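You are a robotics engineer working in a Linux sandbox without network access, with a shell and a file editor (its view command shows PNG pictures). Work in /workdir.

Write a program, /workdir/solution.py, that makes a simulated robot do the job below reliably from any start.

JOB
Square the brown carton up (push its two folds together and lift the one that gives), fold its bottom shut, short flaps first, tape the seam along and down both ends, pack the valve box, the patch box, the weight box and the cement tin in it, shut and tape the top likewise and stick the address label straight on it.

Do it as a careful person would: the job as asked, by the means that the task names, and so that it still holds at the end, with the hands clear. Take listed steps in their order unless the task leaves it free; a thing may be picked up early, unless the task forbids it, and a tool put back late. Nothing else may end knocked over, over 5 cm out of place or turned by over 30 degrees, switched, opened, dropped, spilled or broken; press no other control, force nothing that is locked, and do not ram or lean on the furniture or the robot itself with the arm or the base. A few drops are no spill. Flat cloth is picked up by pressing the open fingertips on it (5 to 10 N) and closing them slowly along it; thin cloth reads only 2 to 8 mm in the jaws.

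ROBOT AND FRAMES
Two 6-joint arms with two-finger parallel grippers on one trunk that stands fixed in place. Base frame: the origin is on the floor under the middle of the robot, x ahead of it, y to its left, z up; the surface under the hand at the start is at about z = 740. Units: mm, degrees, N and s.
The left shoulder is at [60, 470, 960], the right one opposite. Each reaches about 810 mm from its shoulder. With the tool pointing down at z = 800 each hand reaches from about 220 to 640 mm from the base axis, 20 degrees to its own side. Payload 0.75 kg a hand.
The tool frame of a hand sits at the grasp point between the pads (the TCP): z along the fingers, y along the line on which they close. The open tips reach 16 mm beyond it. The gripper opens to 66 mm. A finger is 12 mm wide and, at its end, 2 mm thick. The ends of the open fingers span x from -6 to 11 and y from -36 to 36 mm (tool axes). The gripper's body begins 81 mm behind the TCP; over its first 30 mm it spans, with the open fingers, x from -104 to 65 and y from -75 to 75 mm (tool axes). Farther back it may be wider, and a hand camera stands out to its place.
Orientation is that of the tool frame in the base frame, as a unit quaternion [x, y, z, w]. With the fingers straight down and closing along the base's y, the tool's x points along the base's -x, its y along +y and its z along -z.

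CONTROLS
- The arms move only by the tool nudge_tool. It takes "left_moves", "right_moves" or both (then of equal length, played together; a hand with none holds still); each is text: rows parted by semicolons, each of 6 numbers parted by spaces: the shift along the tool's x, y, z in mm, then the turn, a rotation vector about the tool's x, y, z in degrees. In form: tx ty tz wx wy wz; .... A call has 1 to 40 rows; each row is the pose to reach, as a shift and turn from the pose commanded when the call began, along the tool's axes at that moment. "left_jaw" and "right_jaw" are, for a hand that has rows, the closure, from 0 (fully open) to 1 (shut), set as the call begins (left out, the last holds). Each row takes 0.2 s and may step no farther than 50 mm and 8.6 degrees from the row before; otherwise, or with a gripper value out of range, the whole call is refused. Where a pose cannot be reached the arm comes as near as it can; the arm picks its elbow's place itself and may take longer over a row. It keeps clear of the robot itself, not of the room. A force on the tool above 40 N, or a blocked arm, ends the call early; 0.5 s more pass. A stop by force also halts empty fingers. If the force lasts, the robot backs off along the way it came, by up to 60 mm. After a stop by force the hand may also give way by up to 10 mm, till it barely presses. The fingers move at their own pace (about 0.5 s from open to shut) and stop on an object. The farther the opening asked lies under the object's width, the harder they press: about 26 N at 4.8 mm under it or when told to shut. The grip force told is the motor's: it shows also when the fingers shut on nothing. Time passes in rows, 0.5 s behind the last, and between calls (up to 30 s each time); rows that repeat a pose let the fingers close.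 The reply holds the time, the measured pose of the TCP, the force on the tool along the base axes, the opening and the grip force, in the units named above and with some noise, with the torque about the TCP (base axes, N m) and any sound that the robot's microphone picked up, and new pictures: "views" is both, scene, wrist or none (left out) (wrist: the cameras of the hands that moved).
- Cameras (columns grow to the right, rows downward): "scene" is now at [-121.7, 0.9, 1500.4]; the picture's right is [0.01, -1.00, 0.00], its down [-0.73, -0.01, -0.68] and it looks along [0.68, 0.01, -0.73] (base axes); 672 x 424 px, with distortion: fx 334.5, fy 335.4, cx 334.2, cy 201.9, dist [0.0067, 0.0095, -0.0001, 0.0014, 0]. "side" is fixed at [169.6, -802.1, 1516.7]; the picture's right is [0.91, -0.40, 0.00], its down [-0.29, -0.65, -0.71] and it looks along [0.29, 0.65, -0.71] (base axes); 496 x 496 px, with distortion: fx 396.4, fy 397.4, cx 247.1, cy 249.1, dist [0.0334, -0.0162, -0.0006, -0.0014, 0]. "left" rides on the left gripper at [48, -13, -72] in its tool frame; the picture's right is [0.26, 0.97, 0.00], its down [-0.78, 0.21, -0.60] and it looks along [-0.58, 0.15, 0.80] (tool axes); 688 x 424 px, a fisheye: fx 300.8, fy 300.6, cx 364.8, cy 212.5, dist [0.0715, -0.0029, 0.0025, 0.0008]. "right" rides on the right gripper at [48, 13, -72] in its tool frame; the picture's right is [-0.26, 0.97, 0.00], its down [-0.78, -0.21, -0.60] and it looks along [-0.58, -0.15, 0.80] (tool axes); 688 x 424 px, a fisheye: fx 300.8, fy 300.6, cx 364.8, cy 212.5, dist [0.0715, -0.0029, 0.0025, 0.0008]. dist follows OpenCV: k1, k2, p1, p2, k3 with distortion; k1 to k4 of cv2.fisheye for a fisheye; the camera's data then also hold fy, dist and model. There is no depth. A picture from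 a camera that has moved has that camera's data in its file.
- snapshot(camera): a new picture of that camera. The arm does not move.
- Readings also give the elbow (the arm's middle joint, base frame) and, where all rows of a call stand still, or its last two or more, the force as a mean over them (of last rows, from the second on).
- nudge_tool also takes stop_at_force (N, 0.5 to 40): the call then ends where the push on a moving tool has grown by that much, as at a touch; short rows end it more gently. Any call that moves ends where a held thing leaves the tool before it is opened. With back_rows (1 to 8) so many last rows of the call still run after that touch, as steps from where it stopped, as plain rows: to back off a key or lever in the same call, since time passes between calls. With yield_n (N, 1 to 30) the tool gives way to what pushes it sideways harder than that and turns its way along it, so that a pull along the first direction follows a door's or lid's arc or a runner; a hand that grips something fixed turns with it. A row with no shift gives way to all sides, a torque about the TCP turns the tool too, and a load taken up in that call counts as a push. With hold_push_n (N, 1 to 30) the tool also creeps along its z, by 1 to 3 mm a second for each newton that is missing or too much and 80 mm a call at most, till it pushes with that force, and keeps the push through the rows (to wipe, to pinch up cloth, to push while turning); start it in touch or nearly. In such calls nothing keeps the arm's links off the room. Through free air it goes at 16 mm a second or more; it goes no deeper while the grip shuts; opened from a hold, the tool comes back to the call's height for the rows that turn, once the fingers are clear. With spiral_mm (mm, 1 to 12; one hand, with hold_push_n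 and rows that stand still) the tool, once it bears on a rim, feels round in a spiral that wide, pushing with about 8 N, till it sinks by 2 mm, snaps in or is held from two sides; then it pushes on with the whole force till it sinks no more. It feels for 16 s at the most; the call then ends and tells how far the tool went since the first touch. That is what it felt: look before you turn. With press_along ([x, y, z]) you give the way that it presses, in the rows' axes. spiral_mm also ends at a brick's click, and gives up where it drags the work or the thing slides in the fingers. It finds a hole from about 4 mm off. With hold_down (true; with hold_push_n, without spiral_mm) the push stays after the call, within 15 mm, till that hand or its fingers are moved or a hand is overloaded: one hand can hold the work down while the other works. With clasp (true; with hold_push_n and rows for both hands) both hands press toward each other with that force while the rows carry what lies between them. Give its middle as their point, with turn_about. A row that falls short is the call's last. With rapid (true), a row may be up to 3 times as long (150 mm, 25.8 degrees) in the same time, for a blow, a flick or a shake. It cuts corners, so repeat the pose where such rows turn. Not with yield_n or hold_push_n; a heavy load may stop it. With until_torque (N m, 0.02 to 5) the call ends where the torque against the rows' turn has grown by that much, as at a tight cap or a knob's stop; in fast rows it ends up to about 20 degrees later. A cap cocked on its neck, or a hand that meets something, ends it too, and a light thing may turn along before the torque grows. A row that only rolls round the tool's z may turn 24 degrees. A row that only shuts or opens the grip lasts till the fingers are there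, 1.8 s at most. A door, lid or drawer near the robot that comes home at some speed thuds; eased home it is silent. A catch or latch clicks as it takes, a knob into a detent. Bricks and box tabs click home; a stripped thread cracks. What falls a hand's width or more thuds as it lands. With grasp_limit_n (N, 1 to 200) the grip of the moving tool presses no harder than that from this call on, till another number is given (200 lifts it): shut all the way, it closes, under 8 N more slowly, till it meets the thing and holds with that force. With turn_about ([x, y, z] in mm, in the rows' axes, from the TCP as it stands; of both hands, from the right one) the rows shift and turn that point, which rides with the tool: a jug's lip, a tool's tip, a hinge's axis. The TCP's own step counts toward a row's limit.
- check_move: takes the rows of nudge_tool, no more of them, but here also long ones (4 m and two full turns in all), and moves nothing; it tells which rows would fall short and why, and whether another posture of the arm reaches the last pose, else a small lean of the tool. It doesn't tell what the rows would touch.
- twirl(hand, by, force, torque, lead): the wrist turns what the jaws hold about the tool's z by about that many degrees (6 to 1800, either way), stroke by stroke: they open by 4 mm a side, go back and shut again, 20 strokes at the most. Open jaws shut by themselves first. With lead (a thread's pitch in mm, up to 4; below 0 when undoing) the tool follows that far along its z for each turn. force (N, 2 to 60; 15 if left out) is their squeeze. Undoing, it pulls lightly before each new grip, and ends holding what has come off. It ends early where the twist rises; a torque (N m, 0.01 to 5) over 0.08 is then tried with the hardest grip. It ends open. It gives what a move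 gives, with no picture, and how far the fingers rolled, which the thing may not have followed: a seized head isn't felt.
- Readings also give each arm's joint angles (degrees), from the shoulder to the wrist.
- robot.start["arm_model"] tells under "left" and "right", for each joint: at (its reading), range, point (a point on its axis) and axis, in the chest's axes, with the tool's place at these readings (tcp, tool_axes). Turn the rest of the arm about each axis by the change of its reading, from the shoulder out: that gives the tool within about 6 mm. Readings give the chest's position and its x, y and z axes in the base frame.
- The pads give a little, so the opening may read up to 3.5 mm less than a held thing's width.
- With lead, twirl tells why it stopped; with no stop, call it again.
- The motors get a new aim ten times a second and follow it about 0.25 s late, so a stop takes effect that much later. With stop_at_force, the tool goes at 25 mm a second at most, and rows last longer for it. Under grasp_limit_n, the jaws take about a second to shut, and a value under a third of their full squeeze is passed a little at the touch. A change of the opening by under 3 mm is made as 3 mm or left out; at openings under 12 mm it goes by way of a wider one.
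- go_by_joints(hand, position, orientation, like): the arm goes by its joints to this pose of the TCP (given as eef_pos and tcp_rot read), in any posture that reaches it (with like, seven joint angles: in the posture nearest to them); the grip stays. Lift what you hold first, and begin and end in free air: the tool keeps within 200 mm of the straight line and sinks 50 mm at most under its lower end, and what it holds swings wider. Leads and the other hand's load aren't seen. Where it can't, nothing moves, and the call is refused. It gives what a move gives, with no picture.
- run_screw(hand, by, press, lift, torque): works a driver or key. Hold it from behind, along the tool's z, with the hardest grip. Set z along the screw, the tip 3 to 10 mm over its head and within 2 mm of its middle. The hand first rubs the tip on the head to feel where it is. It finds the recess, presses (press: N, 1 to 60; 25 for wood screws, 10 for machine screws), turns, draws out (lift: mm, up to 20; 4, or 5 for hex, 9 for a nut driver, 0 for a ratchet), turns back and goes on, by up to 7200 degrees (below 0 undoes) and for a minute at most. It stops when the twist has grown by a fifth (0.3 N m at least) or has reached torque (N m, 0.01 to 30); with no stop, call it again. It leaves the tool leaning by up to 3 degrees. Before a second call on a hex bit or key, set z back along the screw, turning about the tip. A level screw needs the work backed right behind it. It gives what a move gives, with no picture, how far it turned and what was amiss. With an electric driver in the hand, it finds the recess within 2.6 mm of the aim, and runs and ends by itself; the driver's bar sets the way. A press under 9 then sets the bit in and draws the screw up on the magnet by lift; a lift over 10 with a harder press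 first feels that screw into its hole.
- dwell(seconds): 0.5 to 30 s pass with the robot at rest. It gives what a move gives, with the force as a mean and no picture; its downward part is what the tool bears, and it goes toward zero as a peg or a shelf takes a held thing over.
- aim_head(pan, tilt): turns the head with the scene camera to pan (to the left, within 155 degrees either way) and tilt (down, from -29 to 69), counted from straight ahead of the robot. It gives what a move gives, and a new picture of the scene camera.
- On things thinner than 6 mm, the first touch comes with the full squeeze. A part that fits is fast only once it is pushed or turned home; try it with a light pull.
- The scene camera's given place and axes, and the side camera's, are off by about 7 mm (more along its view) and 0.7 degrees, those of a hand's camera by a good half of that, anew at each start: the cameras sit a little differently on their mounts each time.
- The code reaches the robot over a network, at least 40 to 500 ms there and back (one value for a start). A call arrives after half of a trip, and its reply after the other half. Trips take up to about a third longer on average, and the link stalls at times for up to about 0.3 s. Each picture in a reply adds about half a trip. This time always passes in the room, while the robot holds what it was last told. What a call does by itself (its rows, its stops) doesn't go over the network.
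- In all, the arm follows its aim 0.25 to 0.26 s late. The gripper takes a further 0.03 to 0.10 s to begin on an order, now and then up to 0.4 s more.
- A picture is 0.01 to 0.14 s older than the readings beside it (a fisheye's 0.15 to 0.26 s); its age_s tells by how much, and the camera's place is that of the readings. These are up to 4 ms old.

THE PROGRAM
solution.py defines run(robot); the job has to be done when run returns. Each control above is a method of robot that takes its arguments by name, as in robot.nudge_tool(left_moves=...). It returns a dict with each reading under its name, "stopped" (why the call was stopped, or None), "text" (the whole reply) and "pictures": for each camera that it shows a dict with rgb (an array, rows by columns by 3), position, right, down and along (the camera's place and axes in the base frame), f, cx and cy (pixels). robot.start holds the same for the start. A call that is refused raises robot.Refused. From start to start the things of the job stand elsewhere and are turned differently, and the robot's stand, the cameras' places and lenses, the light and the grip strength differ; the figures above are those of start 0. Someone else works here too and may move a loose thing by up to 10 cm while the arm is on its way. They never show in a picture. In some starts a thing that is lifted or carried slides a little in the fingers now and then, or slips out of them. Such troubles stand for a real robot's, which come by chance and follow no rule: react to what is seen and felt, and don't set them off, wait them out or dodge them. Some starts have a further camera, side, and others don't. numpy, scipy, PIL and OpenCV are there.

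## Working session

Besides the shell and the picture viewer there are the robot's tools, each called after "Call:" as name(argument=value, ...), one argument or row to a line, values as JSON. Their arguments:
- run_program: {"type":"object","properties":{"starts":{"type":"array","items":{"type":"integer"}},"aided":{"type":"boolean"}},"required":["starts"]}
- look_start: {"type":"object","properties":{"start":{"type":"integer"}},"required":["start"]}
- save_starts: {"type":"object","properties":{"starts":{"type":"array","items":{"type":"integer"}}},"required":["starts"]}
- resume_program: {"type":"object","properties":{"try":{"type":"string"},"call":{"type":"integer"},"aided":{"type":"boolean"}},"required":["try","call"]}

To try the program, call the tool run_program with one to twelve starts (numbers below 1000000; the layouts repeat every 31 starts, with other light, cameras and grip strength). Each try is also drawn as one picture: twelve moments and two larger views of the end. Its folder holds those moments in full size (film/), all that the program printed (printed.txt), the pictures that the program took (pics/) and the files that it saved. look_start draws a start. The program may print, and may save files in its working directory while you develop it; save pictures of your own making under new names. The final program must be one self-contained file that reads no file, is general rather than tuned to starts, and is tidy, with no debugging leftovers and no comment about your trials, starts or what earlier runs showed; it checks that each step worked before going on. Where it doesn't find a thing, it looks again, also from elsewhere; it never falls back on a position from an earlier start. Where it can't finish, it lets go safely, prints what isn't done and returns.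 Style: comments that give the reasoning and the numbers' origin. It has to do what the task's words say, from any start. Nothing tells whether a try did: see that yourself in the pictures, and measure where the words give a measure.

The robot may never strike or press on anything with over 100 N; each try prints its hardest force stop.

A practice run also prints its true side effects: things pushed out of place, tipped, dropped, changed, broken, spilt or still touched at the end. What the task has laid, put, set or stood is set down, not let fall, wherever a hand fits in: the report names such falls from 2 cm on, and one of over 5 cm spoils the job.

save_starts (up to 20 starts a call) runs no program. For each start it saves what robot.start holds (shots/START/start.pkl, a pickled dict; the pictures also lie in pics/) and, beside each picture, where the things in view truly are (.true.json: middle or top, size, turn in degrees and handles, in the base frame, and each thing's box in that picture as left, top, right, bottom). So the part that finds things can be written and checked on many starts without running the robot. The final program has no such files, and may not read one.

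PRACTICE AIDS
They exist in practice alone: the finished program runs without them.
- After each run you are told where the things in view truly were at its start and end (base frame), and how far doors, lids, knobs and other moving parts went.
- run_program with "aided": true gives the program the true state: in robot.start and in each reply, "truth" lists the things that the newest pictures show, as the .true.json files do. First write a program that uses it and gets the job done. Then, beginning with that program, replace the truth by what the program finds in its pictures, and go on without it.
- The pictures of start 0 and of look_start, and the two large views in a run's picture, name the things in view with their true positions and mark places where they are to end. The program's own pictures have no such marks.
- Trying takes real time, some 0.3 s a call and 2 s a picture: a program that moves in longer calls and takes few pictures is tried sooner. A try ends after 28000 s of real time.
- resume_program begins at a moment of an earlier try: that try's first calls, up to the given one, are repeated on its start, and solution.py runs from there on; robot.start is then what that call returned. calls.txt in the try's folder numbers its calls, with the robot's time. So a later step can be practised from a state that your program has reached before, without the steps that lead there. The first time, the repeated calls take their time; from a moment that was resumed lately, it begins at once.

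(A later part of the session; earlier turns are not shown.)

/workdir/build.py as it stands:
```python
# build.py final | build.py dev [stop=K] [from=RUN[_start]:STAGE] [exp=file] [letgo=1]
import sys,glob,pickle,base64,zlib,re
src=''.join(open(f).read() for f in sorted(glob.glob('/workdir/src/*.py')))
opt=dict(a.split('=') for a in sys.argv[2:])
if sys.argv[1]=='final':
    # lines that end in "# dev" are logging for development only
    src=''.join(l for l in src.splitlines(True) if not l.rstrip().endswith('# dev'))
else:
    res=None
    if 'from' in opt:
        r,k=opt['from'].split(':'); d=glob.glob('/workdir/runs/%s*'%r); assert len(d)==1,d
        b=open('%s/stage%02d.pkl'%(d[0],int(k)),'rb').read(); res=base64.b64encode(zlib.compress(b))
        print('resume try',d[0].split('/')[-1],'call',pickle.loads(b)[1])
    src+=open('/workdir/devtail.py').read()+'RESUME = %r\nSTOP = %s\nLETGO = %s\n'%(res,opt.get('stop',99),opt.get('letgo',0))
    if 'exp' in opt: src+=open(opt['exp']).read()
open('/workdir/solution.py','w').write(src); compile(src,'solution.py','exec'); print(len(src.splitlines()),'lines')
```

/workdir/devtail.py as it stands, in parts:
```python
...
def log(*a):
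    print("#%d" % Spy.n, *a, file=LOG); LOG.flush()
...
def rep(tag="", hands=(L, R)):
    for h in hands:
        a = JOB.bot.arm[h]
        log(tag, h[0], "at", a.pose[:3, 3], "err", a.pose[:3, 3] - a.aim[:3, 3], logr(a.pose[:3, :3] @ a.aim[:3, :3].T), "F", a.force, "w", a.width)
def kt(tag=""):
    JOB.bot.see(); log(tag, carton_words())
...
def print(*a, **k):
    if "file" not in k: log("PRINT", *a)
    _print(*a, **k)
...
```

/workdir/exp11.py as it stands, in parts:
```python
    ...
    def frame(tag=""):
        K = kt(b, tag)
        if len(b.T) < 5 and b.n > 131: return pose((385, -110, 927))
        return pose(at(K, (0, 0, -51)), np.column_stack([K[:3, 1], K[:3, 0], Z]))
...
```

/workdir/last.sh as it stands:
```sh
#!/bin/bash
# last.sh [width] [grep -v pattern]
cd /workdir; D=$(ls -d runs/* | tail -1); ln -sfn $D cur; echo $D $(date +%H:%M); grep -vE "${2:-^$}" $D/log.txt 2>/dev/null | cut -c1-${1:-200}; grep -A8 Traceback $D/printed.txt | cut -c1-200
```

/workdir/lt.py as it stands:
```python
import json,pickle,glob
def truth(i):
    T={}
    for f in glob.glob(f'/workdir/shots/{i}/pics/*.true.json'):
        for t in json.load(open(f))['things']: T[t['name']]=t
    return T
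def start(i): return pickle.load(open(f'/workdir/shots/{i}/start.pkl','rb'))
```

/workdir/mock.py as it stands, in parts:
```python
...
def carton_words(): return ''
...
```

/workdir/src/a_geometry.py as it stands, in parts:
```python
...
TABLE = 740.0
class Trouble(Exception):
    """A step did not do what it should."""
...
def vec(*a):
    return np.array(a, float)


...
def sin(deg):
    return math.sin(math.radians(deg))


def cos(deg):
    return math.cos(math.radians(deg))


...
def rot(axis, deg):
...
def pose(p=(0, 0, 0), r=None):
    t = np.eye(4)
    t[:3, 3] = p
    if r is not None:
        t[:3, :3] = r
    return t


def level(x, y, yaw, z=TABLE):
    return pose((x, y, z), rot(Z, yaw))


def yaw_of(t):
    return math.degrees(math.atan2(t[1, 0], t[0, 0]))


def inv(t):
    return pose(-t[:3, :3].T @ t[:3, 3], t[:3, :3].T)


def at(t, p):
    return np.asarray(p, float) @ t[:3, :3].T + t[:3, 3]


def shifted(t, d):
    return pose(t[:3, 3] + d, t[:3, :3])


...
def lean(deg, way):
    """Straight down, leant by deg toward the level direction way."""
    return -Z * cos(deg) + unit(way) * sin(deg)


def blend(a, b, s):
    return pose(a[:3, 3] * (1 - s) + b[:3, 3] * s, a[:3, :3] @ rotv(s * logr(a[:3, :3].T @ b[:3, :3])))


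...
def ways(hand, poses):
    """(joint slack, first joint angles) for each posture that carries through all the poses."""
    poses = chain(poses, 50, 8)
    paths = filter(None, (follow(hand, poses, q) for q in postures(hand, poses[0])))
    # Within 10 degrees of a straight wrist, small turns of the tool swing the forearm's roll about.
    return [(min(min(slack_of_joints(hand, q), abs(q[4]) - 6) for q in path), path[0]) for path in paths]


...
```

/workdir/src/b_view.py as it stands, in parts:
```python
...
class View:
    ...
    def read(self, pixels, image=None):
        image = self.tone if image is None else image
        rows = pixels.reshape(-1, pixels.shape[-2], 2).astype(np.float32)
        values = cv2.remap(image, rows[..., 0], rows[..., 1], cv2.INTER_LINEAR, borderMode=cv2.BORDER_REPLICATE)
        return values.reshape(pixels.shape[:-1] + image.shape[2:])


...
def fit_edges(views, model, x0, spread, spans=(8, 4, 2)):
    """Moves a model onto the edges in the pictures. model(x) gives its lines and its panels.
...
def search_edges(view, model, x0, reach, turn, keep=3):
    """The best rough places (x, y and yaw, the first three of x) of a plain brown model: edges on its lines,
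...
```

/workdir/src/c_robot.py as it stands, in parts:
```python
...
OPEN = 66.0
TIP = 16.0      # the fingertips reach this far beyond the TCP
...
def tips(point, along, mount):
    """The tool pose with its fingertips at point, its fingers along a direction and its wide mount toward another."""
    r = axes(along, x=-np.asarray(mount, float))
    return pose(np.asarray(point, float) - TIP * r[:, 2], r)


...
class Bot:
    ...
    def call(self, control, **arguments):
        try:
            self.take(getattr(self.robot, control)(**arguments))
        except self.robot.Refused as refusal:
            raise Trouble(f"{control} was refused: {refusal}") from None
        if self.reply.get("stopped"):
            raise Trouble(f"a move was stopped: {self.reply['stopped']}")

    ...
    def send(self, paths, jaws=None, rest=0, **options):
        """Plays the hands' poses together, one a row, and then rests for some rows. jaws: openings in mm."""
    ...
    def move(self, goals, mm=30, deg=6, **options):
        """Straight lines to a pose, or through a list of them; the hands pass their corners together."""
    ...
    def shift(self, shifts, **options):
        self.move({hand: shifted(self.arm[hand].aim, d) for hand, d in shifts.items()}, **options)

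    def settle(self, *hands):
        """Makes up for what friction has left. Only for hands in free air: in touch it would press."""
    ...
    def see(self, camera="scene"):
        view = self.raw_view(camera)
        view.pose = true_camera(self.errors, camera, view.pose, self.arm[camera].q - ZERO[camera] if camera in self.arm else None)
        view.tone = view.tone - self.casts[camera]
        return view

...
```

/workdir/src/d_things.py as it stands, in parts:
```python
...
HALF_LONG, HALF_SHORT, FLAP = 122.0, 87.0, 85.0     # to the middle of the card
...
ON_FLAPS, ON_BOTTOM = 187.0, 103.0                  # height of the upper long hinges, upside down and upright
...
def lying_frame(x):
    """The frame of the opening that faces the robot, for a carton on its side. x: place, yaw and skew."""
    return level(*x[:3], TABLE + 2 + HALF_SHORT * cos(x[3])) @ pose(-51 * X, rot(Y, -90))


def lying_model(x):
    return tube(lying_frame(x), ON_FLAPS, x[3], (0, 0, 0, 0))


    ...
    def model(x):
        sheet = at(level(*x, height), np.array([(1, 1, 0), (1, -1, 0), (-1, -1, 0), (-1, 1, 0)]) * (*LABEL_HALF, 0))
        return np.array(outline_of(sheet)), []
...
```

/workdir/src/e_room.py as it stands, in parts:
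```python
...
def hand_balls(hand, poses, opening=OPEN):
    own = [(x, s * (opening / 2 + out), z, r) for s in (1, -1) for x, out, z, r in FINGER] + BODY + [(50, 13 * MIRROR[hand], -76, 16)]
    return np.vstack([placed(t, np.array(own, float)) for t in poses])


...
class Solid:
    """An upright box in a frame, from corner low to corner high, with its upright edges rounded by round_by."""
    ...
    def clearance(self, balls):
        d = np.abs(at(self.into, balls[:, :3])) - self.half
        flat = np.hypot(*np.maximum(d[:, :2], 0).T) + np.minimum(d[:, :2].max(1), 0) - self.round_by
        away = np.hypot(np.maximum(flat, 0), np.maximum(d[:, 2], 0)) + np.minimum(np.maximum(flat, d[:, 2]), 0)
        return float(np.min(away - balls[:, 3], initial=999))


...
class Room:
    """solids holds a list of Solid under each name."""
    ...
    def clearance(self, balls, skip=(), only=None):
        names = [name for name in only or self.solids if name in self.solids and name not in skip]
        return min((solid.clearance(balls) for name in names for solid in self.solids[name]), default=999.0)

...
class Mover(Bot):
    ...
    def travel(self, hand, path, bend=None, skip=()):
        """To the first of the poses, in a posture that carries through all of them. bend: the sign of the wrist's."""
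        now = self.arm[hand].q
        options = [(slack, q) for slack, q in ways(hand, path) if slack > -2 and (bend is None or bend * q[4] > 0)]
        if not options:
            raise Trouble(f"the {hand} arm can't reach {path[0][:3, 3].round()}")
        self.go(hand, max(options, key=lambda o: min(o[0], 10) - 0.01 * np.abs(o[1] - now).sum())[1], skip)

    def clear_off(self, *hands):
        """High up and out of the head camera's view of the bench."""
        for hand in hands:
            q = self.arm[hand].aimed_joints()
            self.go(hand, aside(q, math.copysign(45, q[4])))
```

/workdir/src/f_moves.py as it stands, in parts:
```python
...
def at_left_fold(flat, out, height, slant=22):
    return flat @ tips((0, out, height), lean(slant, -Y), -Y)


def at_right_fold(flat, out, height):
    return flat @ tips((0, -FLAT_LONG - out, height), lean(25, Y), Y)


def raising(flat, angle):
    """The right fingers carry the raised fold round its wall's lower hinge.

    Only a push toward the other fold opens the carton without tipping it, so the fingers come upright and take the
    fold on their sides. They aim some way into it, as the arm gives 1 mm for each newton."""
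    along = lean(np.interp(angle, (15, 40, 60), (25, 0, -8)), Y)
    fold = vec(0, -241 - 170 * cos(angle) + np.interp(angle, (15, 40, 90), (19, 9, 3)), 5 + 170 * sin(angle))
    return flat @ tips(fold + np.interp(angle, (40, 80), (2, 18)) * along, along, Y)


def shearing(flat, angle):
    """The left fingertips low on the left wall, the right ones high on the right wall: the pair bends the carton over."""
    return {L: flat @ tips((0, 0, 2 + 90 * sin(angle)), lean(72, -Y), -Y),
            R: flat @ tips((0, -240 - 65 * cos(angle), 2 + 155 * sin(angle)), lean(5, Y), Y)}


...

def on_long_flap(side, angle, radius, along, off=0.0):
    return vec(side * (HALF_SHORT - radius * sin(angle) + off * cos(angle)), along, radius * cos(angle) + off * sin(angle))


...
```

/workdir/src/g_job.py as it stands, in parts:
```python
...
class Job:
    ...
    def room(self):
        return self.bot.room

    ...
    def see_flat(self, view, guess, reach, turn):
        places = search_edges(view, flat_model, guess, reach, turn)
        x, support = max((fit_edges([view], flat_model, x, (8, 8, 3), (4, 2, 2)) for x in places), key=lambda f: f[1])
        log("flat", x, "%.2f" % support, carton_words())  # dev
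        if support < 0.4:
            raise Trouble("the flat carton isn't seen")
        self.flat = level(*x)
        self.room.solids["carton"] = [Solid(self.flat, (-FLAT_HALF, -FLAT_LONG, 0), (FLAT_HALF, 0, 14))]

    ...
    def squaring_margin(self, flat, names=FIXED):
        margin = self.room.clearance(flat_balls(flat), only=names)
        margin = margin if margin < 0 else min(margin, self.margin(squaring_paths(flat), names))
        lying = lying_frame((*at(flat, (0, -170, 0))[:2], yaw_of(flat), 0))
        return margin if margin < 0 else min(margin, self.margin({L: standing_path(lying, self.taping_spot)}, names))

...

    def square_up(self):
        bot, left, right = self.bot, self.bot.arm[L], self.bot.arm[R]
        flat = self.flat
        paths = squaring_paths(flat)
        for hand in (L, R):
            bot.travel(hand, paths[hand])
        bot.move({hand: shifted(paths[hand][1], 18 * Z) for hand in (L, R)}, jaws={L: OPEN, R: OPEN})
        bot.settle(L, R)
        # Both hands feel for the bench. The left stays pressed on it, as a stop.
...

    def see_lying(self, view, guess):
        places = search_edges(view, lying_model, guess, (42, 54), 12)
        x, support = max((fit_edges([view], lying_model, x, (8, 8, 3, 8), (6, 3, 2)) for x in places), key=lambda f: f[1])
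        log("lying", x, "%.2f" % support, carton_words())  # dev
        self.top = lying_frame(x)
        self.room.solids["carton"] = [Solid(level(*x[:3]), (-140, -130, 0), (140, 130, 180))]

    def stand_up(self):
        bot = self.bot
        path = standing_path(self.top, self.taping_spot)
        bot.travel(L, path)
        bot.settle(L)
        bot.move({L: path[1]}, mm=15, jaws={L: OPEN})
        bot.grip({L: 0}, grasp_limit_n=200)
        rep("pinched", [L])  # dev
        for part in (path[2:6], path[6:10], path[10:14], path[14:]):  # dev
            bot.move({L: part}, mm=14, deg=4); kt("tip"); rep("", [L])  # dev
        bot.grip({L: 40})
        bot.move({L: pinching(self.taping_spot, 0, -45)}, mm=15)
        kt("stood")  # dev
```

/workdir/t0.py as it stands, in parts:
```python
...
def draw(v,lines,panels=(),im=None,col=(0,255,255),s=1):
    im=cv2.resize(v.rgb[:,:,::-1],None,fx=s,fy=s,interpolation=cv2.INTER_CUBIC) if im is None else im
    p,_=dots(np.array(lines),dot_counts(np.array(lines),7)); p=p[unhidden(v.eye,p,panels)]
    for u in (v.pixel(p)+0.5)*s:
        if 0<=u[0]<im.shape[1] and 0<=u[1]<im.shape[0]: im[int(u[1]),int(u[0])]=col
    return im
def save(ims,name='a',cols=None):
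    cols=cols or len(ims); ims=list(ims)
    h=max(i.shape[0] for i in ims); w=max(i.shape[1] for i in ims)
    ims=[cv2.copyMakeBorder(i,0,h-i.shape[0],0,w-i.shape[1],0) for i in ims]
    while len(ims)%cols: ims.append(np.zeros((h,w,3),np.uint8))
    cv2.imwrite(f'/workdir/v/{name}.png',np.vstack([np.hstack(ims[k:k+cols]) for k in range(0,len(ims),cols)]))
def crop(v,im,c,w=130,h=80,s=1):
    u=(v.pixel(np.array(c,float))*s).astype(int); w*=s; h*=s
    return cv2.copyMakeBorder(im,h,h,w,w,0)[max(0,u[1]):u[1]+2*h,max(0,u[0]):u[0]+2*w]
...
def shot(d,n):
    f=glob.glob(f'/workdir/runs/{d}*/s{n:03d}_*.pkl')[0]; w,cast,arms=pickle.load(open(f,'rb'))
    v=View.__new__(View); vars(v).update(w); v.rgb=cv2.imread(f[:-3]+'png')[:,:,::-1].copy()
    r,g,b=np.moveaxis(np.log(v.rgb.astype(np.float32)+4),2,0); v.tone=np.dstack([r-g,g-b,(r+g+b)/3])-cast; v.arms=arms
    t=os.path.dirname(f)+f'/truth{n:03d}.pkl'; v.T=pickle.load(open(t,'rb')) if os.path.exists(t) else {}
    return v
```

```bash
cd /workdir && ./last.sh 200
```

```text
runs/072_start0 03:06
#79 touch l at [384.6 -44.9 757.8] err [ 1.1 -2.1  7. ] [-0.3 -0.4 -0.4] F [-11.   19.4  15.2] w 66.0
#79 touch r at [ 377.8 -491.2  758.9] err [-1.1 -0.7  7.4] [ 0.2  0.1 -0.2] F [-16.5  -1.2  35.3] w 66.0
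#90 push lag 23.3 z 1.4 [  1.7 -31.3   7.5] [-8.3 15.7 16.5]
#92 lifted K [ 374.9 -249.7  768.5] yaw -0.5 l_z 0.00 h_z 0.00 th 17 lb=0 rb=0 lt=0 rt=0 ft=0 kt=0
#92  l at [387.3 -44.3 758.1] err [ 3.8 -1.5  7.3] [-0.5 -0.2  0.3] F [-6.7 14.7 17.1] w 66.0
#92  r at [ 382.4 -461.6  807.4] err [  3. -19.   2.] [-2.  -1.2 -0.9] F [ -2.3 -21.5  -4.1] w 66.0
#94 48 K [ 375.1 -225.6  808.8] yaw -0.5 l_z 0.01 h_z 0.00 th 49 lb=0 rb=0 lt=0 rt=0 ft=0 kt=0
#94  l at [387.1 -44.  757. ] err [ 3.6 -1.2  6.2] [-0.4 -0.1  0.2] F [-6.8 14.  16.2] w 66.0
#94  r at [ 383.6 -406.2  888.1] err [ 3.7 -9.7  6. ] [-0.7 -1.1 -0.2] F [ 0.7 -9.6  0.6] w 66.0
#96 56 K [ 375.8 -215.3  816. ] yaw -0.7 l_z 0.02 h_z -0.00 th 56 lb=0 rb=0 kb=0 lt=0 rt=0 kt=0
#96  l at [388.9 -36.  757.1] err [5.4 5.1 4.8] [ 0.1 -0.3  0.2] F [-0.6  6.7 11.3] w 66.0
#96  r at [ 384.2 -388.4  898.8] err [ 4.2 -9.9  5.3] [-1.4 -1.  -0.2] F [ -9.7 -13.9   9.4] w 66.0
#98 86 K [ 375.3 -172.   832.5] yaw 0.0 l_z 0.04 h_z -0.00 th 88 lb=0 rb=0 kb=0 lt=0 rt=0 kt=0
#98  l at [388.5 -36.4 757.4] err [4.9 4.8 5.1] [-0.5 -0.1  0.6] F [-0.1  6.6 10.9] w 65.8
#98  r at [ 386.3 -302.8  930.8] err [ 5.4 -2.8 18.2] [ 0.8 -2.1  0.5] F [-9.4 -9.6 22.3] w 66.0
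#100 up K [ 375.7 -170.9  828.5] yaw -0.1 l_z 0.00 h_z 0.00 th 86 lb=0 rb=0 kb=0 lt=0 rt=0 kt=0
#100  l at [383.8 -33.4 837. ] err [0.2 1.8 0.1] [ 0.1 -0.5 -0.1] F [ 3.1 -3.7  1.2] w 65.8
#100  r at [ 385.7 -300.9  930.5] err [ 4.9 -0.9 17.9] [ 0.9 -2.1  0.5] F [-7.3 -7.6 22.3] w 66.0
#102 sheared K [ 372.7 -180.   803.6] yaw -1.9 l_z -0.00 h_z -0.00 th 135 lb=0 rb=0 kb=0 lt=0 rt=0 kt=0
#102  l at [387.2 -32.5 814.7] err [ 3.7  2.7 -1.2] [ 0.4 -0.5  0.1] F [-8.1  8.8  6.3] w 65.8
#102  r at [ 384.6 -246.4  883.6] err [3.2 3.6 6.9] [ 0.6 -0.7 -0.3] F [ 2.4  1.3 12.3] w 65.8
#104 sheared K [ 370.6 -200.6  820. ] yaw -2.6 l_z -0.00 h_z -0.00 th 116 lb=0 rb=0 kb=0 lt=0 rt=0 kt=0
#104  l at [384.  -32.5 833.2] err [ 0.5  2.7 -3.8] [ 0.5  0.1 -0. ] F [  9.4  -9.2 -10.4] w 65.8
#104  r at [ 379.8 -289.3  916.5] err [-1.1  2.4  3.6] [ 0.4 -0.6  0.4] F [9.4 6.4 0.8] w 66.0
#108 lying [ 368.3 -271.1   -2.5   -9.6] 0.44 K [ 368.4 -262.5  825. ] yaw -2.0 l_z 0.00 h_z -0.00 th 73 rb=0 kb=0 lt=0 rt=0 kt=0
#108 === done 3 square_up cpu 1 t None
#114 pinched l at [ 254.1 -152.2  917.3] err [-2.3 -0.   1.3] [0.1 0.1 0.1] F [-4.8 12.1  5.9] w 0.0
#116 tip K [ 368.3 -268.5  823. ] yaw -1.9 l_z 0.00 h_z 0.00 th 69 lb=0 rb=0 fb=0 kb=0 lt=0 kt=0
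#116  l at [ 281.  -144.3 1001.9] err [-0.4  0.4 -1.8] [ 0.1  0.1 -0. ] F [  7.8 -13.6  -7.6] w 0.0
#118 tip K [ 368.3 -268.5  823. ] yaw -1.9 l_z 0.00 h_z 0.00 th 69 lb=0 rb=0 fb=0 kb=0 lt=0 kt=0
#118  l at [ 319.6 -118.9 1044.3] err [ 0.7 -0.2 -1.5] [0.4 0.1 0.1] F [  5.5 -14.9  -5.8] w 0.0
#120 tip K [ 368.3 -268.5  823.1] yaw -1.9 l_z -0.00 h_z -0.00 th 69 lb=0 fb=0 kb=0 lt=0 ft=1 kt=0
#120  l at [ 352.7  -73.4 1033.5] err [ 0.6  0.3 -1.5] [0.1 0.1 0.2] F [  5.1 -13.5  -3.6] w 0.0
#122 tip K [ 368.3 -268.5  823.1] yaw -1.9 l_z -0.00 h_z -0.00 th 69 lb=0 fb=0 kb=0 lt=0 ft=1 kt=0
#122  l at [378.5 -47.3 992.6] err [-2.4 -0.6 -0.4] [ 0.2  0.  -0. ] F [ 1.  -3.6  5.8] w 0.0
#125 stood K [ 368.4 -268.4  823.1] yaw -1.8 l_z 0.00 h_z 0.00 th 69 lb=0 fb=0 kb=0 lt=0 kt=0
#125 === done 4 stand_up cpu 0 t None
```

```bash
cd /workdir && cat > t9.py <<'E'
exec(open('t0.py').read())
v=shot('072',108)
ims=[]
for x in ((368.3,-271.1,-2.5,-9.6),(368.4+6,-262.5-3,-2,17),(368.4+6,-262.5-3,-2,-17)):
    l,p=lying_model(np.array(x)); ims.append(crop(v,draw(v,l,p,s=2),(370,-260,820),120,100,2))
    print(fit_edges([v],lying_model,x,(8,8,3,8),(6,3,2)))
save(ims)
E
python3 t9.py
```

```text
(array([ 370.3, -264.6,   -2.3,  -16. ]), 0.6223268884820484)
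(array([ 371.2, -258.9,   -3. ,   17.9]), 0.3230388064292035)
(array([ 370.4, -264.5,   -2.3,  -16. ]), 0.6234950662413162)
```

View /workdir/v/a.png

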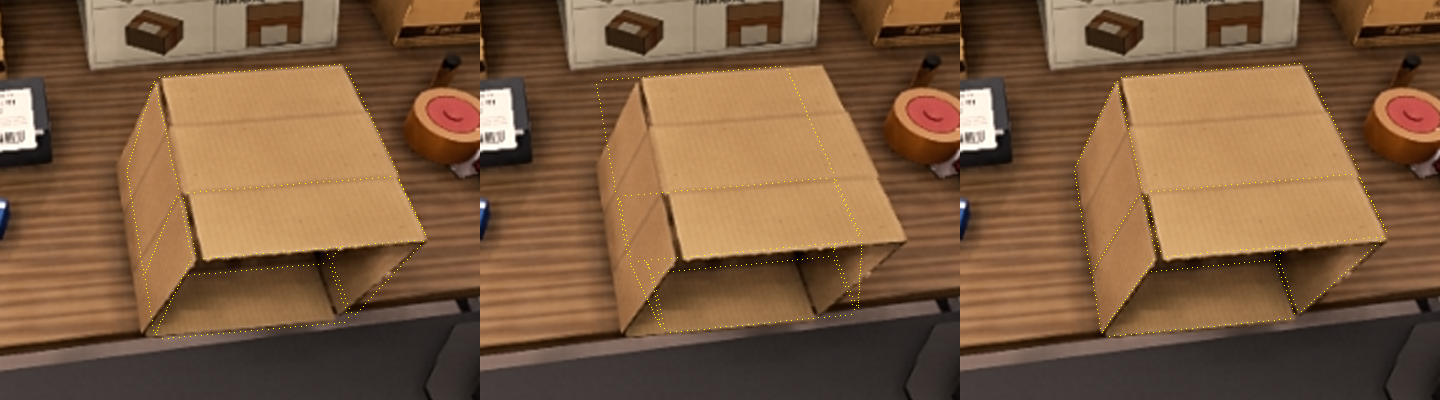

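```bash
cd /workdir && python3 - <<'E'
f='src/b_view.py'; s=open(f).read()
s+='''

def locate(view, model, guesses, reach, turn, spread):
    """Searches round each guess and fits the model. Returns x and its support."""
    fits = [fit_edges([view], model, x, spread, (5, 3)) for guess in guesses for x in search_edges(view, model, guess, reach, turn)]
    return max((fit_edges([view], model, x, spread, (4, 2, 2)) for x, _ in sorted(fits, key=lambda f: -f[1])[:2]), key=lambda f: f[1])
'''
open(f,'w').write(s)
f='src/f_moves.py'; s=open(f).read()
a=s.index("def shearing"); b=s.index("def on_long_flap")
s=s[:a]+'''def shearing(middle, angle, out=0, back=False):
    """One hand's tips low on one wall, the other's high on the other: the pair bends the lying carton over.
    middle is the frame on the bench under it."""
    left, right = (150, 85) if back else (90, 155)
    return {L: middle @ tips((0, 120 + out - (left - 85) * cos(angle), 2 + left * sin(angle)), lean(72, -Y), -Y),
            R: middle @ tips((0, -120 - out - (right - 85) * cos(angle), 2 + right * sin(angle)), lean(60 if back else 10, Y), Y)}


def squaring_paths(flat):
    bent = [shearing(flat @ pose(-120 * Y), angle) for angle in (90, 140)]
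    return {L: [at_left_fold(flat, 10, 70), at_left_fold(flat, 10, 6), at_left_fold(flat, 2, 9, 50)] + [b[L] for b in bent],
            R: [at_right_fold(flat, 14, 70), at_right_fold(flat, 14, 7)] + [raising(flat, a) for a in (20, 40, 60, 90)] + [b[R] for b in bent]}


'''+s[b:]
s=s.replace("(2, 18)) * along","(2, 14)) * along")
open(f,'w').write(s)
f='src/g_job.py'; s=open(f).read()
s=s.replace('''        places = search_edges(view, flat_model, guess, reach, turn)
        x, support = max((fit_edges([view], flat_model, x, (8, 8, 3), (4, 2, 2)) for x in places), key=lambda f: f[1])
''','''        x, support = locate(view, flat_model, [guess], reach, turn, (8, 8, 3))
''')
a=s.index("    def see_lying"); b=s.index("    def stand_up")
s=s[:a]+'''    def see_lying(self, middle, skews):
        self.bot.clear_off(L, R)
        guesses = [(*middle[:2, 3], yaw_of(middle), skew) for skew in skews]
        x, support = locate(self.bot.see(), lying_model, guesses, (36, 72), 9, (8, 8, 3, 8))
        log("lying", x, "%.2f" % support, carton_words())  # dev
        self.top, self.skew = lying_frame(x), x[3]
        wide = 125 + abs(HALF_SHORT * sin(x[3]))
        self.room.solids["carton"] = [Solid(level(*x[:3]), (-140, -wide, 0), (140, wide, 180))]
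        return level(*x[:3])

'''+s[b:]
open(f,'w').write(s)
E
cat > x1.py <<'E'

def experiment(J):
    bot = J.bot
    middle = J.see_lying(level(368, -265, -2), (-30, -15, 0))
    for top, hold in ((135, 0), (135, 8), (135, 25), (145, 0), (145, 8)):
        a0 = 90 + J.skew
        path = [shearing(middle, a0, 45)] + [shearing(middle, a) for a in np.linspace(a0, top, 16)]
        for h in (L, R): bot.travel(h, [shifted(path[0][h], 60 * Z)] + [p[h] for p in path])
        bot.move({h: [p[h] for p in path] for h in (L, R)}, mm=12, rest=2)
        kt("bent %d %d" % (top, hold)); rep()
        if hold: bot.call("dwell", seconds=hold)
        bot.move({h: [shearing(middle, 110, 3)[h], shearing(middle, 85, 10)[h], shearing(middle, 85, 50)[h], shifted(shearing(middle, 85, 50)[h], 60 * Z)] for h in (L, R)}, mm=12)
        kt("free")
        middle = J.see_lying(middle, (-15, 0, 15))
        bot.call("dwell", seconds=10); kt("later")
E
python3 build.py dev from=072:4 stop=4 exp=x1.py
```

```text
resume try 072_start0 call 108
1625 lines
```

Call:
resume_program(
  try="072_start0",
  call=108,
  aided=true,
)

```text
start 0: the program ran to its end; ended at 269 s after 26 calls; force stops 0; side effects: none; picture: runs/073_start0/film.png
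truly, at the start (base frame, mm): brown carton middle [440.0, -215.0, 742.0], turned -90.0 degrees; valve box middle [290.0, -31.0, 761.0], turned -102.0 degrees; brown carton inside top [395.0, -215.0, 828.0], turned -90.0 degrees; patch box middle [338.0, 147.0, 756.0], turned -21.0 degrees; weight box middle [435.0, 77.0, 757.0], turned 72.0 degrees; cement tin middle [445.0, 0.0, 766.0], turned -90.0 degrees; address label middle [555.0, 30.0, 815.0], turned -90.0 degrees; brown carton back wall middle [440.0, -385.0, 752.0], turned to 178.0 degrees (shut 90.0, open 0.0); brown carton back top flap middle [534.0, -385.0, 752.0], turned to 0.0 degrees (shut 90.0, open 0.0); brown carton right wall middle [440.0, -420.0, 745.0], turned to 2.0 degrees (shut 90.0, open 0.0); brown carton right top flap middle [530.0, -420.0, 745.0], turned to -0.0 degrees (shut 90.0, open 0.0); brown carton back bottom flap middle [346.0, -385.0, 752.0], turned to 0.0 degrees (shut 90.0, open 0.0); brown carton front top flap middle [534.0, -215.0, 742.0], turned to 0.0 degrees (shut 90.0, open 0.0); brown carton right bottom flap middle [350.0, -420.0, 745.0], turned to -0.0 degrees (shut 90.0, open 0.0); brown carton left wall middle [440.0, -180.0, 749.0], turned to 2.0 degrees (shut 90.0, open 0.0); brown carton left top flap middle [530.0, -180.0, 749.0], turned to 0.0 degrees (shut 90.0, open 0.0)
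truly, at the end (base frame, mm): brown carton middle [366.0, -372.0, 742.0], turned -91.0 degrees; valve box middle [287.0, 257.0, 761.0], turned -89.0 degrees; brown carton inside top [321.0, -371.0, 828.0], turned -91.0 degrees; patch box middle [338.0, 147.0, 756.0], turned -21.0 degrees; weight box middle [435.0, 77.0, 757.0], turned 72.0 degrees; cement tin middle [513.0, 143.0, 766.0], turned -91.0 degrees; address label middle [555.0, 30.0, 815.0], turned -90.0 degrees; brown carton back top flap middle [460.0, -363.0, 915.0], turned to 0.5 degrees (shut 90.0, open 0.0); brown carton back wall middle [366.0, -362.0, 915.0], turned to 86.6 degrees (shut 90.0, open 0.0); brown carton back bottom flap middle [272.0, -360.0, 915.0], turned to 0.1 degrees (shut 90.0, open 0.0); brown carton left top flap middle [458.0, -247.0, 828.0], turned to -0.0 degrees (shut 90.0, open 0.0); brown carton right top flap middle [454.0, -490.0, 828.0], turned to -0.1 degrees (shut 90.0, open 0.0); brown carton left wall middle [368.0, -245.0, 828.0], turned to 93.4 degrees (shut 90.0, open 0.0); brown carton right wall middle [364.0, -489.0, 829.0], turned to 93.4 degrees (shut 90.0, open 0.0)
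truly, parts that move: brown carton back wall turns from 90 (shut) to 0 (open) degrees: 178 at the start, 45 to 178 on the way, 86.6 at the end; brown carton back top flap turns from 90 (shut) to 0 (open) degrees: 0 at the start, 0 to 0.5 on the way, 0.5 at the end; brown carton right wall turns from 90 (shut) to 0 (open) degrees: 2 at the start, 2 to 135 on the way, 93.4 at the end; brown carton right top flap turns from 90 (shut) to 0 (open) degrees: -0 at the start, -0.1 to -0 on the way, -0.1 at the end; brown carton back bottom flap turns from 90 (shut) to 0 (open) degrees: 0 at the start, 0 to 0.1 on the way, 0.1 at the end; brown carton front top flap turns from 90 (shut) to 0 (open) degrees: 0 at the start, 0 to 1.4 on the way, 1 at the end; brown carton right bottom flap turns from 90 (shut) to 0 (open) degrees: -0 at the start, -0 to -0 on the way, 0 at the end; brown carton left wall turns from 90 (shut) to 0 (open) degrees: 2 at the start, 2 to 135 on the way, 93.4 at the end
```

```bash
cd /workdir && ./last.sh 200 | sed 's/ [lrfk][bt]=-\?[01]\b//g'
```

```text
runs/073_start0 03:09
#111 lying [ 370.3 -264.5   -2.3  -16. ] 0.63 K [ 368.4 -262.5  825. ] yaw -2.0 l_z 0.00 h_z -0.00 th 73
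#115 bent 135 0 K [ 368.5 -253.3  805.8] yaw -2.0 l_z 0.01 h_z -0.00 th 135
#115  l at [ 379.4 -120.6  804.2] err [ 3.5  5.2 -6.4] [ 0.8 -0.2  0.2] F [-11.   15.5   5.2] w 65.8
#115  r at [ 366.8 -339.8  868.2] err [-0.6 -2.1  0.8] [-0.2  0.1 -0.3] F [-5.4 -4.8  8.9] w 66.0
#117 free K [ 367.7 -320.1  827.8] yaw -1.5 l_z 0.00 h_z 0.00 th 82
#120 lying [ 369.1 -323.4   -1.7   -7.7] 0.61 K [ 367.7 -320.7  827.8] yaw -1.6 l_z 0.00 h_z -0.00 th 81
#122 later K [ 367.7 -320.7  827.8] yaw -1.6 l_z 0.00 h_z -0.00 th 81
#126 bent 135 8 K [ 367.6 -312.4  804.6] yaw -1.7 l_z 0.01 h_z 0.00 th 135
#126  l at [ 375.7 -180.8  801.5] err [ 2.4  3.9 -9.1] [ 1.  -0.1  0.2] F [-11.7  19.4   6.9] w 65.8
#126  r at [ 365.8 -396.7  868.7] err [-1.1 -0.   1.3] [-0.  -0.3 -0.2] F [ 1.  -4.  13.4] w 66.0
#129 free K [ 365.7 -367.   828.3] yaw -1.0 l_z -0.00 h_z 0.00 th 93
#132 lying [ 366.8 -369.7   -1.3    3.6] 0.64 K [ 365.7 -367.   828.3] yaw -1.0 l_z -0.00 h_z 0.00 th 93
#134 later K [ 365.6 -367.1  828.3] yaw -1.0 l_z -0.00 h_z 0.00 th 93
#134 FAILED experiment Trouble("the left arm can't reach [ 371. -189.  897.]") [('experiment', 1618), ('travel', 1058)]
```

```bash
cd /workdir && python3 - <<'E'
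f='src/f_moves.py'; s=open(f).read()
a=s.index("def shearing"); b=s.index("def on_long_flap")
s=s[:a]+'''def shearing(base, angle, out=0, back=False):
    """One hand's tips low on one wall, the other's high on the other: the pair bends the lying carton over.
    base is the frame under the middle of the wall that it lies on."""
    left, right = (150, 85) if back else (90, 155)
    return {L: base @ tips((0, 120 + out - left * cos(angle), 2 + left * sin(angle)), lean(72, -Y), -Y),
            R: base @ tips((0, -120 - out - right * cos(angle), 2 + right * sin(angle)), lean(65 if back else 10, Y), Y)}


def lying_spot(flat):
    """The carton is let slide to the right as it is bent over, so that the left hand needs no more room."""
    return flat @ pose(-170 * Y)


def squaring_paths(flat):
    bent = [shearing(flat @ pose(-120 * Y), 90), shearing(lying_spot(flat), 135), shearing(lying_spot(flat), 85, 30)]
    return {L: [at_left_fold(flat, 10, 70), at_left_fold(flat, 10, 6), at_left_fold(flat, 2, 9, 50)] + [b[L] for b in bent],
            R: [at_right_fold(flat, 14, 70), at_right_fold(flat, 14, 7)] + [raising(flat, a) for a in (20, 40, 60, 90)] + [b[R] for b in bent]}


'''+s[b:]
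open(f,'w').write(s)
f='src/g_job.py'; s=open(f).read()
s=s.replace("lying = lying_frame((*at(flat, (0, -170, 0))[:2], yaw_of(flat), 0))","lying = lying_frame((*lying_spot(flat)[:2, 3], yaw_of(flat), 0))")
a=s.index("    def square_up"); b=s.index("    def stand_up")
s=s[:a]+'''    def pry_open(self):
        """Pushes the folds together and carries the right one up, till the walls stand. Returns the flat carton's frame."""
        bot, left, right = self.bot, self.bot.arm[L], self.bot.arm[R]
        paths = squaring_paths(self.flat)
        for hand in (L, R):
            bot.travel(hand, paths[hand])
        bot.move({hand: shifted(paths[hand][1], 18 * Z) for hand in (L, R)}, jaws={L: OPEN, R: OPEN})
        bot.settle(L, R)
        # Both hands feel for the bench. The left stays pressed on it, as a stop. The right fold is 4 mm above it.
        bot.move({hand: shifted(paths[hand][1], -10 * Z) for hand in (L, R)}, mm=5)
        rep("touch")  # dev
        height = right.pose[2, 3] + 4
        bot.move({R: pose((*right.aim[:2, 3], height), right.aim[:3, :3])})
        bot.settle(R)
        # With less than about 24 N the carton tips up without opening.
        push = self.flat[:3, 1]
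        for _ in range(16):
            bot.shift({R: 5 * push + np.clip(height - right.pose[2, 3], -2, 2) * Z}, mm=3)
            lag = (right.aim - right.pose)[:3, 3] @ push
            if lag > 19 or right.force @ push < -28:
                break
        else:
            raise Trouble("the flat carton gives no hold")
        log("push", "lag %.1f" % lag, "z %.1f" % (right.pose[2, 3] - height), right.force, left.force)  # dev
        bot.shift({R: 45 * Z + 3 * push}, mm=5)
        kt("lifted"); rep("", [R])  # dev
        flat = self.flat @ pose((0, at(inv(self.flat) @ left.pose, TIP * Z)[1], 0))
        bot.move({R: [raising(flat, angle) for angle in (22, 30, 40, 48)]}, mm=6, deg=3)
        kt("48"); rep("", [R])  # dev
        # The left hand leans back, out of the rising wall's way.
        bot.move({L: at_left_fold(flat, -3, 2, 50), R: raising(flat, 56)}, mm=5, deg=3)
        bot.send({R: [raising(flat, angle) for angle in range(58, 87, 2)]})
        kt("86"); rep("", [R])  # dev
        bot.move({L: [shifted(left.aim, 40 * Z), shearing(flat @ pose(-120 * Y), 90)[L]]}, mm=10, deg=3)
        return flat

    def bend(self, base, start, end):
        """Bends the walls from the angle start to end, and holds them while the creases set."""
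        bot, home, back = self.bot, lying_spot(self.flat), end < 90
        path = [shearing(blend(base, home, s), start + s * (end - start), 0, back) for s in np.linspace(0, 1, 20)]
        bot.move({hand: [step[hand] for step in path] for hand in (L, R)}, mm=10)
        kt("bent %d" % end); rep()  # dev
        bot.call("dwell", seconds=15)
        path = [shearing(home, angle, out, back) for angle, out in ((end, 0), ((end + 90) / 2, 3), (90, 10), (90, 40))]
        bot.move({hand: [step[hand] for step in path] + [shifted(path[-1][hand], 50 * Z)] for hand in (L, R)}, mm=10)

    def see_lying(self, skews):
        """Returns the frame under the lying carton, and by how much its walls lean."""
        self.bot.clear_off(L, R)
        home = lying_spot(self.flat)
        guesses = [(*at(home, (0, HALF_SHORT * sin(skew), 0))[:2], yaw_of(home), skew) for skew in skews]
        x, support = locate(self.bot.see(), lying_model, guesses, (36, 60), 9, (8, 8, 3, 8))
        log("lying", x, "%.2f" % support, carton_words())  # dev
        if support < 0.4:
            raise Trouble("the opened carton isn't seen")
        self.top = lying_frame(x)
        wide = 125 + abs(HALF_SHORT * sin(x[3]))
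        self.room.solids["carton"] = [Solid(level(*x[:3]), (-140, -wide, 0), (140, wide, 180))]
        return level(*x[:3]) @ pose(-HALF_SHORT * sin(x[3]) * Y), x[3]

    def square_up(self):
        """The creases keep about 0.7 of a bend that is held, more or less by the card; so bend, look and bend again."""
        bot, end = self.bot, 126
        self.flat = self.pry_open()
        self.room.solids["carton"] = [Solid(lying_spot(self.flat), (-150, -150, 0), (150, 150, 180))]
        self.bend(self.flat @ pose(-120 * Y), 90, end)
        for _ in range(5):
            base, skew = self.see_lying((-30, -15, 0, 15))
            if abs(skew) < 4:
                return
            end = min(150, end - 0.8 * skew) if skew < 0 else 55
            path = [shearing(base, 90 + skew, out, skew > 0) for out in (40, 0)]
            for hand in (L, R):
                bot.travel(hand, [shifted(path[0][hand], 50 * Z), path[0][hand], shearing(lying_spot(self.flat), end, 0, skew > 0)[hand]])
            bot.move({hand: [step[hand] for step in path] for hand in (L, R)}, mm=15)
            self.bend(base, 90 + skew, end)
        raise Trouble("the carton won't stay square")

'''+s[b:]
open(f,'w').write(s)
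E
python3 build.py dev from=071:3
```

```text
resume try 071_start0 call 74
1642 lines
```

Call:
resume_program(
  try="071_start0",
  call=74,
  aided=true,
)

```text
start 0: the program ran to its end; ended at 231 s after 47 calls; force stops 0; side effects: none; picture: runs/074_start0/film.png
truly, at the start (base frame, mm): brown carton middle [440.0, -215.0, 742.0], turned -90.0 degrees; valve box middle [290.0, -31.0, 761.0], turned -102.0 degrees; brown carton inside top [395.0, -215.0, 828.0], turned -90.0 degrees; patch box middle [338.0, 147.0, 756.0], turned -21.0 degrees; weight box middle [435.0, 77.0, 757.0], turned 72.0 degrees; cement tin middle [445.0, 0.0, 766.0], turned -90.0 degrees; address label middle [555.0, 30.0, 815.0], turned -90.0 degrees; brown carton back wall middle [440.0, -385.0, 752.0], turned to 178.0 degrees (shut 90.0, open 0.0); brown carton back top flap middle [534.0, -385.0, 752.0], turned to 0.0 degrees (shut 90.0, open 0.0); brown carton right wall middle [440.0, -420.0, 745.0], turned to 2.0 degrees (shut 90.0, open 0.0); brown carton right top flap middle [530.0, -420.0, 745.0], turned to -0.0 degrees (shut 90.0, open 0.0); brown carton back bottom flap middle [346.0, -385.0, 752.0], turned to 0.0 degrees (shut 90.0, open 0.0); brown carton front top flap middle [534.0, -215.0, 742.0], turned to 0.0 degrees (shut 90.0, open 0.0); brown carton right bottom flap middle [350.0, -420.0, 745.0], turned to -0.0 degrees (shut 90.0, open 0.0); brown carton left wall middle [440.0, -180.0, 749.0], turned to 2.0 degrees (shut 90.0, open 0.0); brown carton left top flap middle [530.0, -180.0, 749.0], turned to 0.0 degrees (shut 90.0, open 0.0)
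truly, at the end (base frame, mm): brown carton middle [371.0, -245.0, 742.0], turned -91.0 degrees; valve box middle [287.0, 257.0, 761.0], turned -89.0 degrees; brown carton inside top [326.0, -245.0, 828.0], turned -91.0 degrees; patch box middle [338.0, 147.0, 756.0], turned -21.0 degrees; weight box middle [435.0, 77.0, 757.0], turned 72.0 degrees; cement tin middle [513.0, 143.0, 766.0], turned -91.0 degrees; address label middle [555.0, 30.0, 815.0], turned -90.0 degrees; brown carton left wall middle [372.0, -136.0, 828.0], turned to 81.1 degrees (shut 90.0, open 0.0); brown carton left bottom flap middle [282.0, -135.0, 828.0], turned to 0.2 degrees (shut 90.0, open 0.0); brown carton left top flap middle [462.0, -137.0, 828.0], turned to -0.0 degrees (shut 90.0, open 0.0); brown carton back wall middle [371.0, -271.0, 913.0], turned to 98.9 degrees (shut 90.0, open 0.0); brown carton back bottom flap middle [277.0, -270.0, 913.0], turned to 0.1 degrees (shut 90.0, open 0.0); brown carton back top flap middle [464.0, -272.0, 913.0], turned to 0.5 degrees (shut 90.0, open 0.0); label feeder middle [581.0, 30.0, 777.0], turned -90.0 degrees; spare tape roll middle [470.0, 250.0, 764.0], turned -90.0 degrees; brown carton front bottom flap middle [277.0, -244.0, 742.0], turned to 0.0 degrees (shut 90.0, open 0.0)
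truly, parts that move: brown carton back wall turns from 90 (shut) to 0 (open) degrees: 178 at the start, 45.7 to 178 on the way, 98.9 at the end; brown carton back top flap turns from 90 (shut) to 0 (open) degrees: 0 at the start, 0 to 0.5 on the way, 0.5 at the end; brown carton right wall turns from 90 (shut) to 0 (open) degrees: 2 at the start, 2 to 134.3 on the way, 81.1 at the end; brown carton right top flap turns from 90 (shut) to 0 (open) degrees: -0 at the start, -0.1 to -0 on the way, -0.1 at the end; brown carton back bottom flap turns from 90 (shut) to 0 (open) degrees: 0 at the start, 0 to 0.1 on the way, 0.1 at the end; brown carton front top flap turns from 90 (shut) to 0 (open) degrees: 0 at the start, 0 to 0.1 on the way, 0.1 at the end; brown carton right bottom flap turns from 90 (shut) to 0 (open) degrees: -0 at the start, -0 to -0 on the way, 0 at the end; brown carton left wall turns from 90 (shut) to 0 (open) degrees: 2 at the start, 2 to 134.3 on the way, 81.1 at the end
```

```bash
cd /workdir && sed -i 's#| cut -c1-${1:-200}#| sed "s/ [lrfk][bt]=-\\?[01]\\b//g" | cut -c1-${1:-200}#' last.sh && ./last.sh 200
```

```text
runs/074_start0 03:12
#79 touch l at [384.6 -44.9 757.8] err [ 1.1 -2.1  7. ] [-0.3 -0.4 -0.4] F [-11.   19.4  15.2] w 66.0
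#79 touch r at [ 377.8 -491.2  758.9] err [-1.1 -0.7  7.4] [ 0.2  0.1 -0.2] F [-16.5  -1.2  35.3] w 66.0
#89 push lag 19.1 z 0.9 [  5.3 -23.5   0.7] [-8.  14.7 16.1]
#91 lifted K [ 374.4 -250.5  769. ] yaw -0.4 l_z 0.00 h_z 0.00 th 17
#91  r at [ 381.5 -462.9  807.9] err [  2.2 -15.3   1.5] [-1.6 -0.9 -0.9] F [  0.6 -17.3  -5. ] w 66.0
#93 48 K [ 374.5 -226.8  808.2] yaw -0.6 l_z 0.01 h_z -0.00 th 49
#93  r at [ 382.6 -407.6  887.7] err [ 2.7 -9.8  4.8] [-0.9 -0.8 -0.3] F [ 0.3 -9.3 -0.3] w 66.0
#96 86 K [ 375.7 -173.2  832.6] yaw -0.2 l_z 0.03 h_z 0.00 th 89
#96  r at [ 385.4 -301.7  930.3] err [ 4.5 -0.8 13.8] [ 0.3 -1.3  0.3] F [-6.5 -9.1 15. ] w 65.8
#99 bent 126 K [ 373.9 -180.   805.5] yaw -0.5 l_z -0.00 h_z -0.00 th 133
#99  l at [386.7 -31.5 819.4] err [ 3.1  2.2 -0.4] [ 0.2 -0.2  0.4] F [-8.5 11.2  6.5] w 65.8
#99  r at [ 383.8 -250.4  886.9] err [2.5 3.  3.7] [ 0.5 -0.6 -0.3] F [1.6 0.1 6.6] w 66.0
#104 lying [ 373.  -244.4   -0.8    2.3] 0.61 K [ 370.8 -241.8  828.6] yaw -0.5 l_z -0.00 h_z 0.00 th 92
#104 === done 3 square_up cpu 1 t None
#110 pinched l at [ 259.  -130.5  916.3] err [ 1.4 -1.7  0.3] [0.2 0.3 0.4] F [-2.6  6.7  4.7] w 0.0
#112 tip K [ 370.8 -258.   827.5] yaw -0.4 l_z 0.00 h_z 0.00 th 81
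#112  l at [ 284.1 -127.6 1002.5] err [ 1.4  0.5 -1.1] [0.5 0.2 0. ] F [ 1.  -0.3 -9. ] w 0.0
#114 tip K [ 370.8 -258.   827.5] yaw -0.4 l_z 0.00 h_z 0.00 th 81
#114  l at [ 319.5 -108.8 1043.6] err [-0.   0.5 -2.2] [0.3 0.1 0. ] F [  5.6 -14.9  -5.6] w 0.0
#116 tip K [ 370.6 -258.   827.5] yaw -0.5 l_z 0.00 h_z -0.00 th 81
#116  l at [ 352.6  -70.4 1033.3] err [ 0.5  1.8 -1.7] [0.3 0.3 0. ] F [  5.8 -14.3  -4.1] w 0.0
#118 tip K [ 370.6 -258.   827.5] yaw -0.5 l_z 0.00 h_z -0.00 th 81
#118  l at [380.1 -44.8 994. ] err [-0.8  1.9  1. ] [0.3 0.1 0.1] F [-0.6 -2.7  6.2] w 0.0
#121 stood K [ 370.8 -258.   827.5] yaw -0.5 l_z 0.00 h_z 0.00 th 81
#121 === done 4 stand_up cpu 0 t None
```

```bash
cd /workdir && cat > t9.py <<'E'
exec(open('t0.py').read())
room=Room()
def edge_pinch(top,along,slant,mount,depth=20):
    d=vec(0,sin(slant),-cos(slant))
    return top@tips(vec(HALF_SHORT,along,FLAP-depth),d,mount*Y)
def tipping(lying,standing,share):
    angle=90*min(1,share/0.75); way=max(0,(share-0.4)/0.6)
    middle=(1-way)*at(lying,-51*Z)+way*standing[:3,3]
    yaw=math.degrees(math.atan2(-lying[0,1],lying[1,1]))
    turn=rot(Z,yaw+way*(yaw_of(standing)-yaw))@rot(Y,angle-90)
    place=middle+51*turn[:,2]
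    return pose((*place[:2],TABLE+(HALF_SHORT+2)*cos(angle)+ON_FLAPS*sin(angle)),turn)
for hand in (L,R):
  for slant in ((-30,-45,-60) if hand==L else (0,20,40,-20)):
    for along in ((60,30) if hand==L else (0,-30)):
      for mount in (1,-1):
        out=[]
        for x,y,yaw,fr in ((372,-240,0,260),(365,-160,10,260),(400,-180,-10,300),(385,-245,0,310)):
            ly=lying_frame((x,y,yaw,0)); T=level(max(375,fr+105),-190,35,TABLE+ON_FLAPS)
            path=[edge_pinch(ly,along,slant,mount,-15)]+[edge_pinch(tipping(ly,T,s),along,slant,mount) for s in np.linspace(0,1,17)]
            w=ways(hand,path); e=max(w,key=lambda a:a[0]) if w else (-99,np.zeros(6))
            out.append('%4.0f/%3.0f'%(e[0],room.clearance(hand_balls(hand,path,30))))
        print(hand,slant,along,mount,*out,e[1].round())
E
python3 t9.py
```

```text
left -30 60 1  -99/  5  -99/  5  -99/  5  -99/  5 [0. 0. 0. 0. 0. 0.]
left -30 60 -1  -99/  5    5/  5  -99/  5  -99/  5 [0. 0. 0. 0. 0. 0.]
left -30 30 1  -99/  5  -99/  5  -99/  5  -99/  5 [0. 0. 0. 0. 0. 0.]
left -30 30 -1  -99/  5  -99/  5  -99/  5  -99/  5 [0. 0. 0. 0. 0. 0.]
left -45 60 1  -99/  5  -99/  5  -99/ 11  -99/  5 [0. 0. 0. 0. 0. 0.]
left -45 60 -1   13/  5   24/  5  -99/ 11  -99/  5 [0. 0. 0. 0. 0. 0.]
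left -45 30 1  -99/  5  -99/  5  -99/  8  -99/  5 [0. 0. 0. 0. 0. 0.]
left -45 30 -1  -99/  5   19/  5  -99/  8  -99/  5 [0. 0. 0. 0. 0. 0.]
left -60 60 1  -99/  5  -99/  5  -99/ 31  -99/  5 [0. 0. 0. 0. 0. 0.]
left -60 60 -1  -99/  5  -99/  5  -99/ 31  -99/  5 [0. 0. 0. 0. 0. 0.]
left -60 30 1  -99/  5  -99/  5  -99/ 26  -99/  5 [0. 0. 0. 0. 0. 0.]
left -60 30 -1  -99/  5    5/  5  -99/ 26  -99/  5 [0. 0. 0. 0. 0. 0.]
right 0 0 1   31/  5   31/  5   23/  5   17/  5 [100.  24. 146. -80.  92.  80.]
right 0 0 -1  -99/  5  -99/  5  -99/  5  -99/  5 [0. 0. 0. 0. 0. 0.]
right 0 -30 1   25/  5   31/  5   23/  5   17/  5 [102.  22. 152. -78.  91.  84.]
right 0 -30 -1  -99/  5  -99/  5  -99/  5  -99/  5 [0. 0. 0. 0. 0. 0.]
right 20 0 1   17/  5   20/  5   26/  5   16/  5 [101.  22. 161. -99.  90.  93.]
right 20 0 -1  -99/  5  -99/  5  -99/  5  -99/  5 [0. 0. 0. 0. 0. 0.]
right 20 -30 1   11/  5   16/  5   24/  5   10/  5 [103.  23. 166. -97.  91.  99.]
right 20 -30 -1  -99/  5  -99/  5  -99/  5  -99/  5 [0. 0. 0. 0. 0. 0.]
right 40 0 1  -99/  5  -99/  5  -99/  5  -99/  5 [0. 0. 0. 0. 0. 0.]
right 40 0 -1  -99/  5  -99/  5  -99/  5  -99/  5 [0. 0. 0. 0. 0. 0.]
right 40 -30 1  -99/  5   -2/  5  -99/  5  -99/  5 [0. 0. 0. 0. 0. 0.]
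right 40 -30 -1  -99/  5  -99/  5  -99/  5  -99/  5 [0. 0. 0. 0. 0. 0.]
right -20 0 1   25/  5   21/  5    4/  5   14/  5 [ 95.  28. 131. -66.  99.  71.]
right -20 0 -1    4/  5   -0/  5  -99/  5   -0/  5 [ 95.  28. 131. 114. -99.  71.]
right -20 -30 1   28/  5   24/  5   18/  5   18/  5 [ 96.  26. 137. -65.  97.  75.]
right -20 -30 -1    7/  5    3/  5   -3/  5    2/  5 [ 96.  26. 137. 115. -97.  75.]
```

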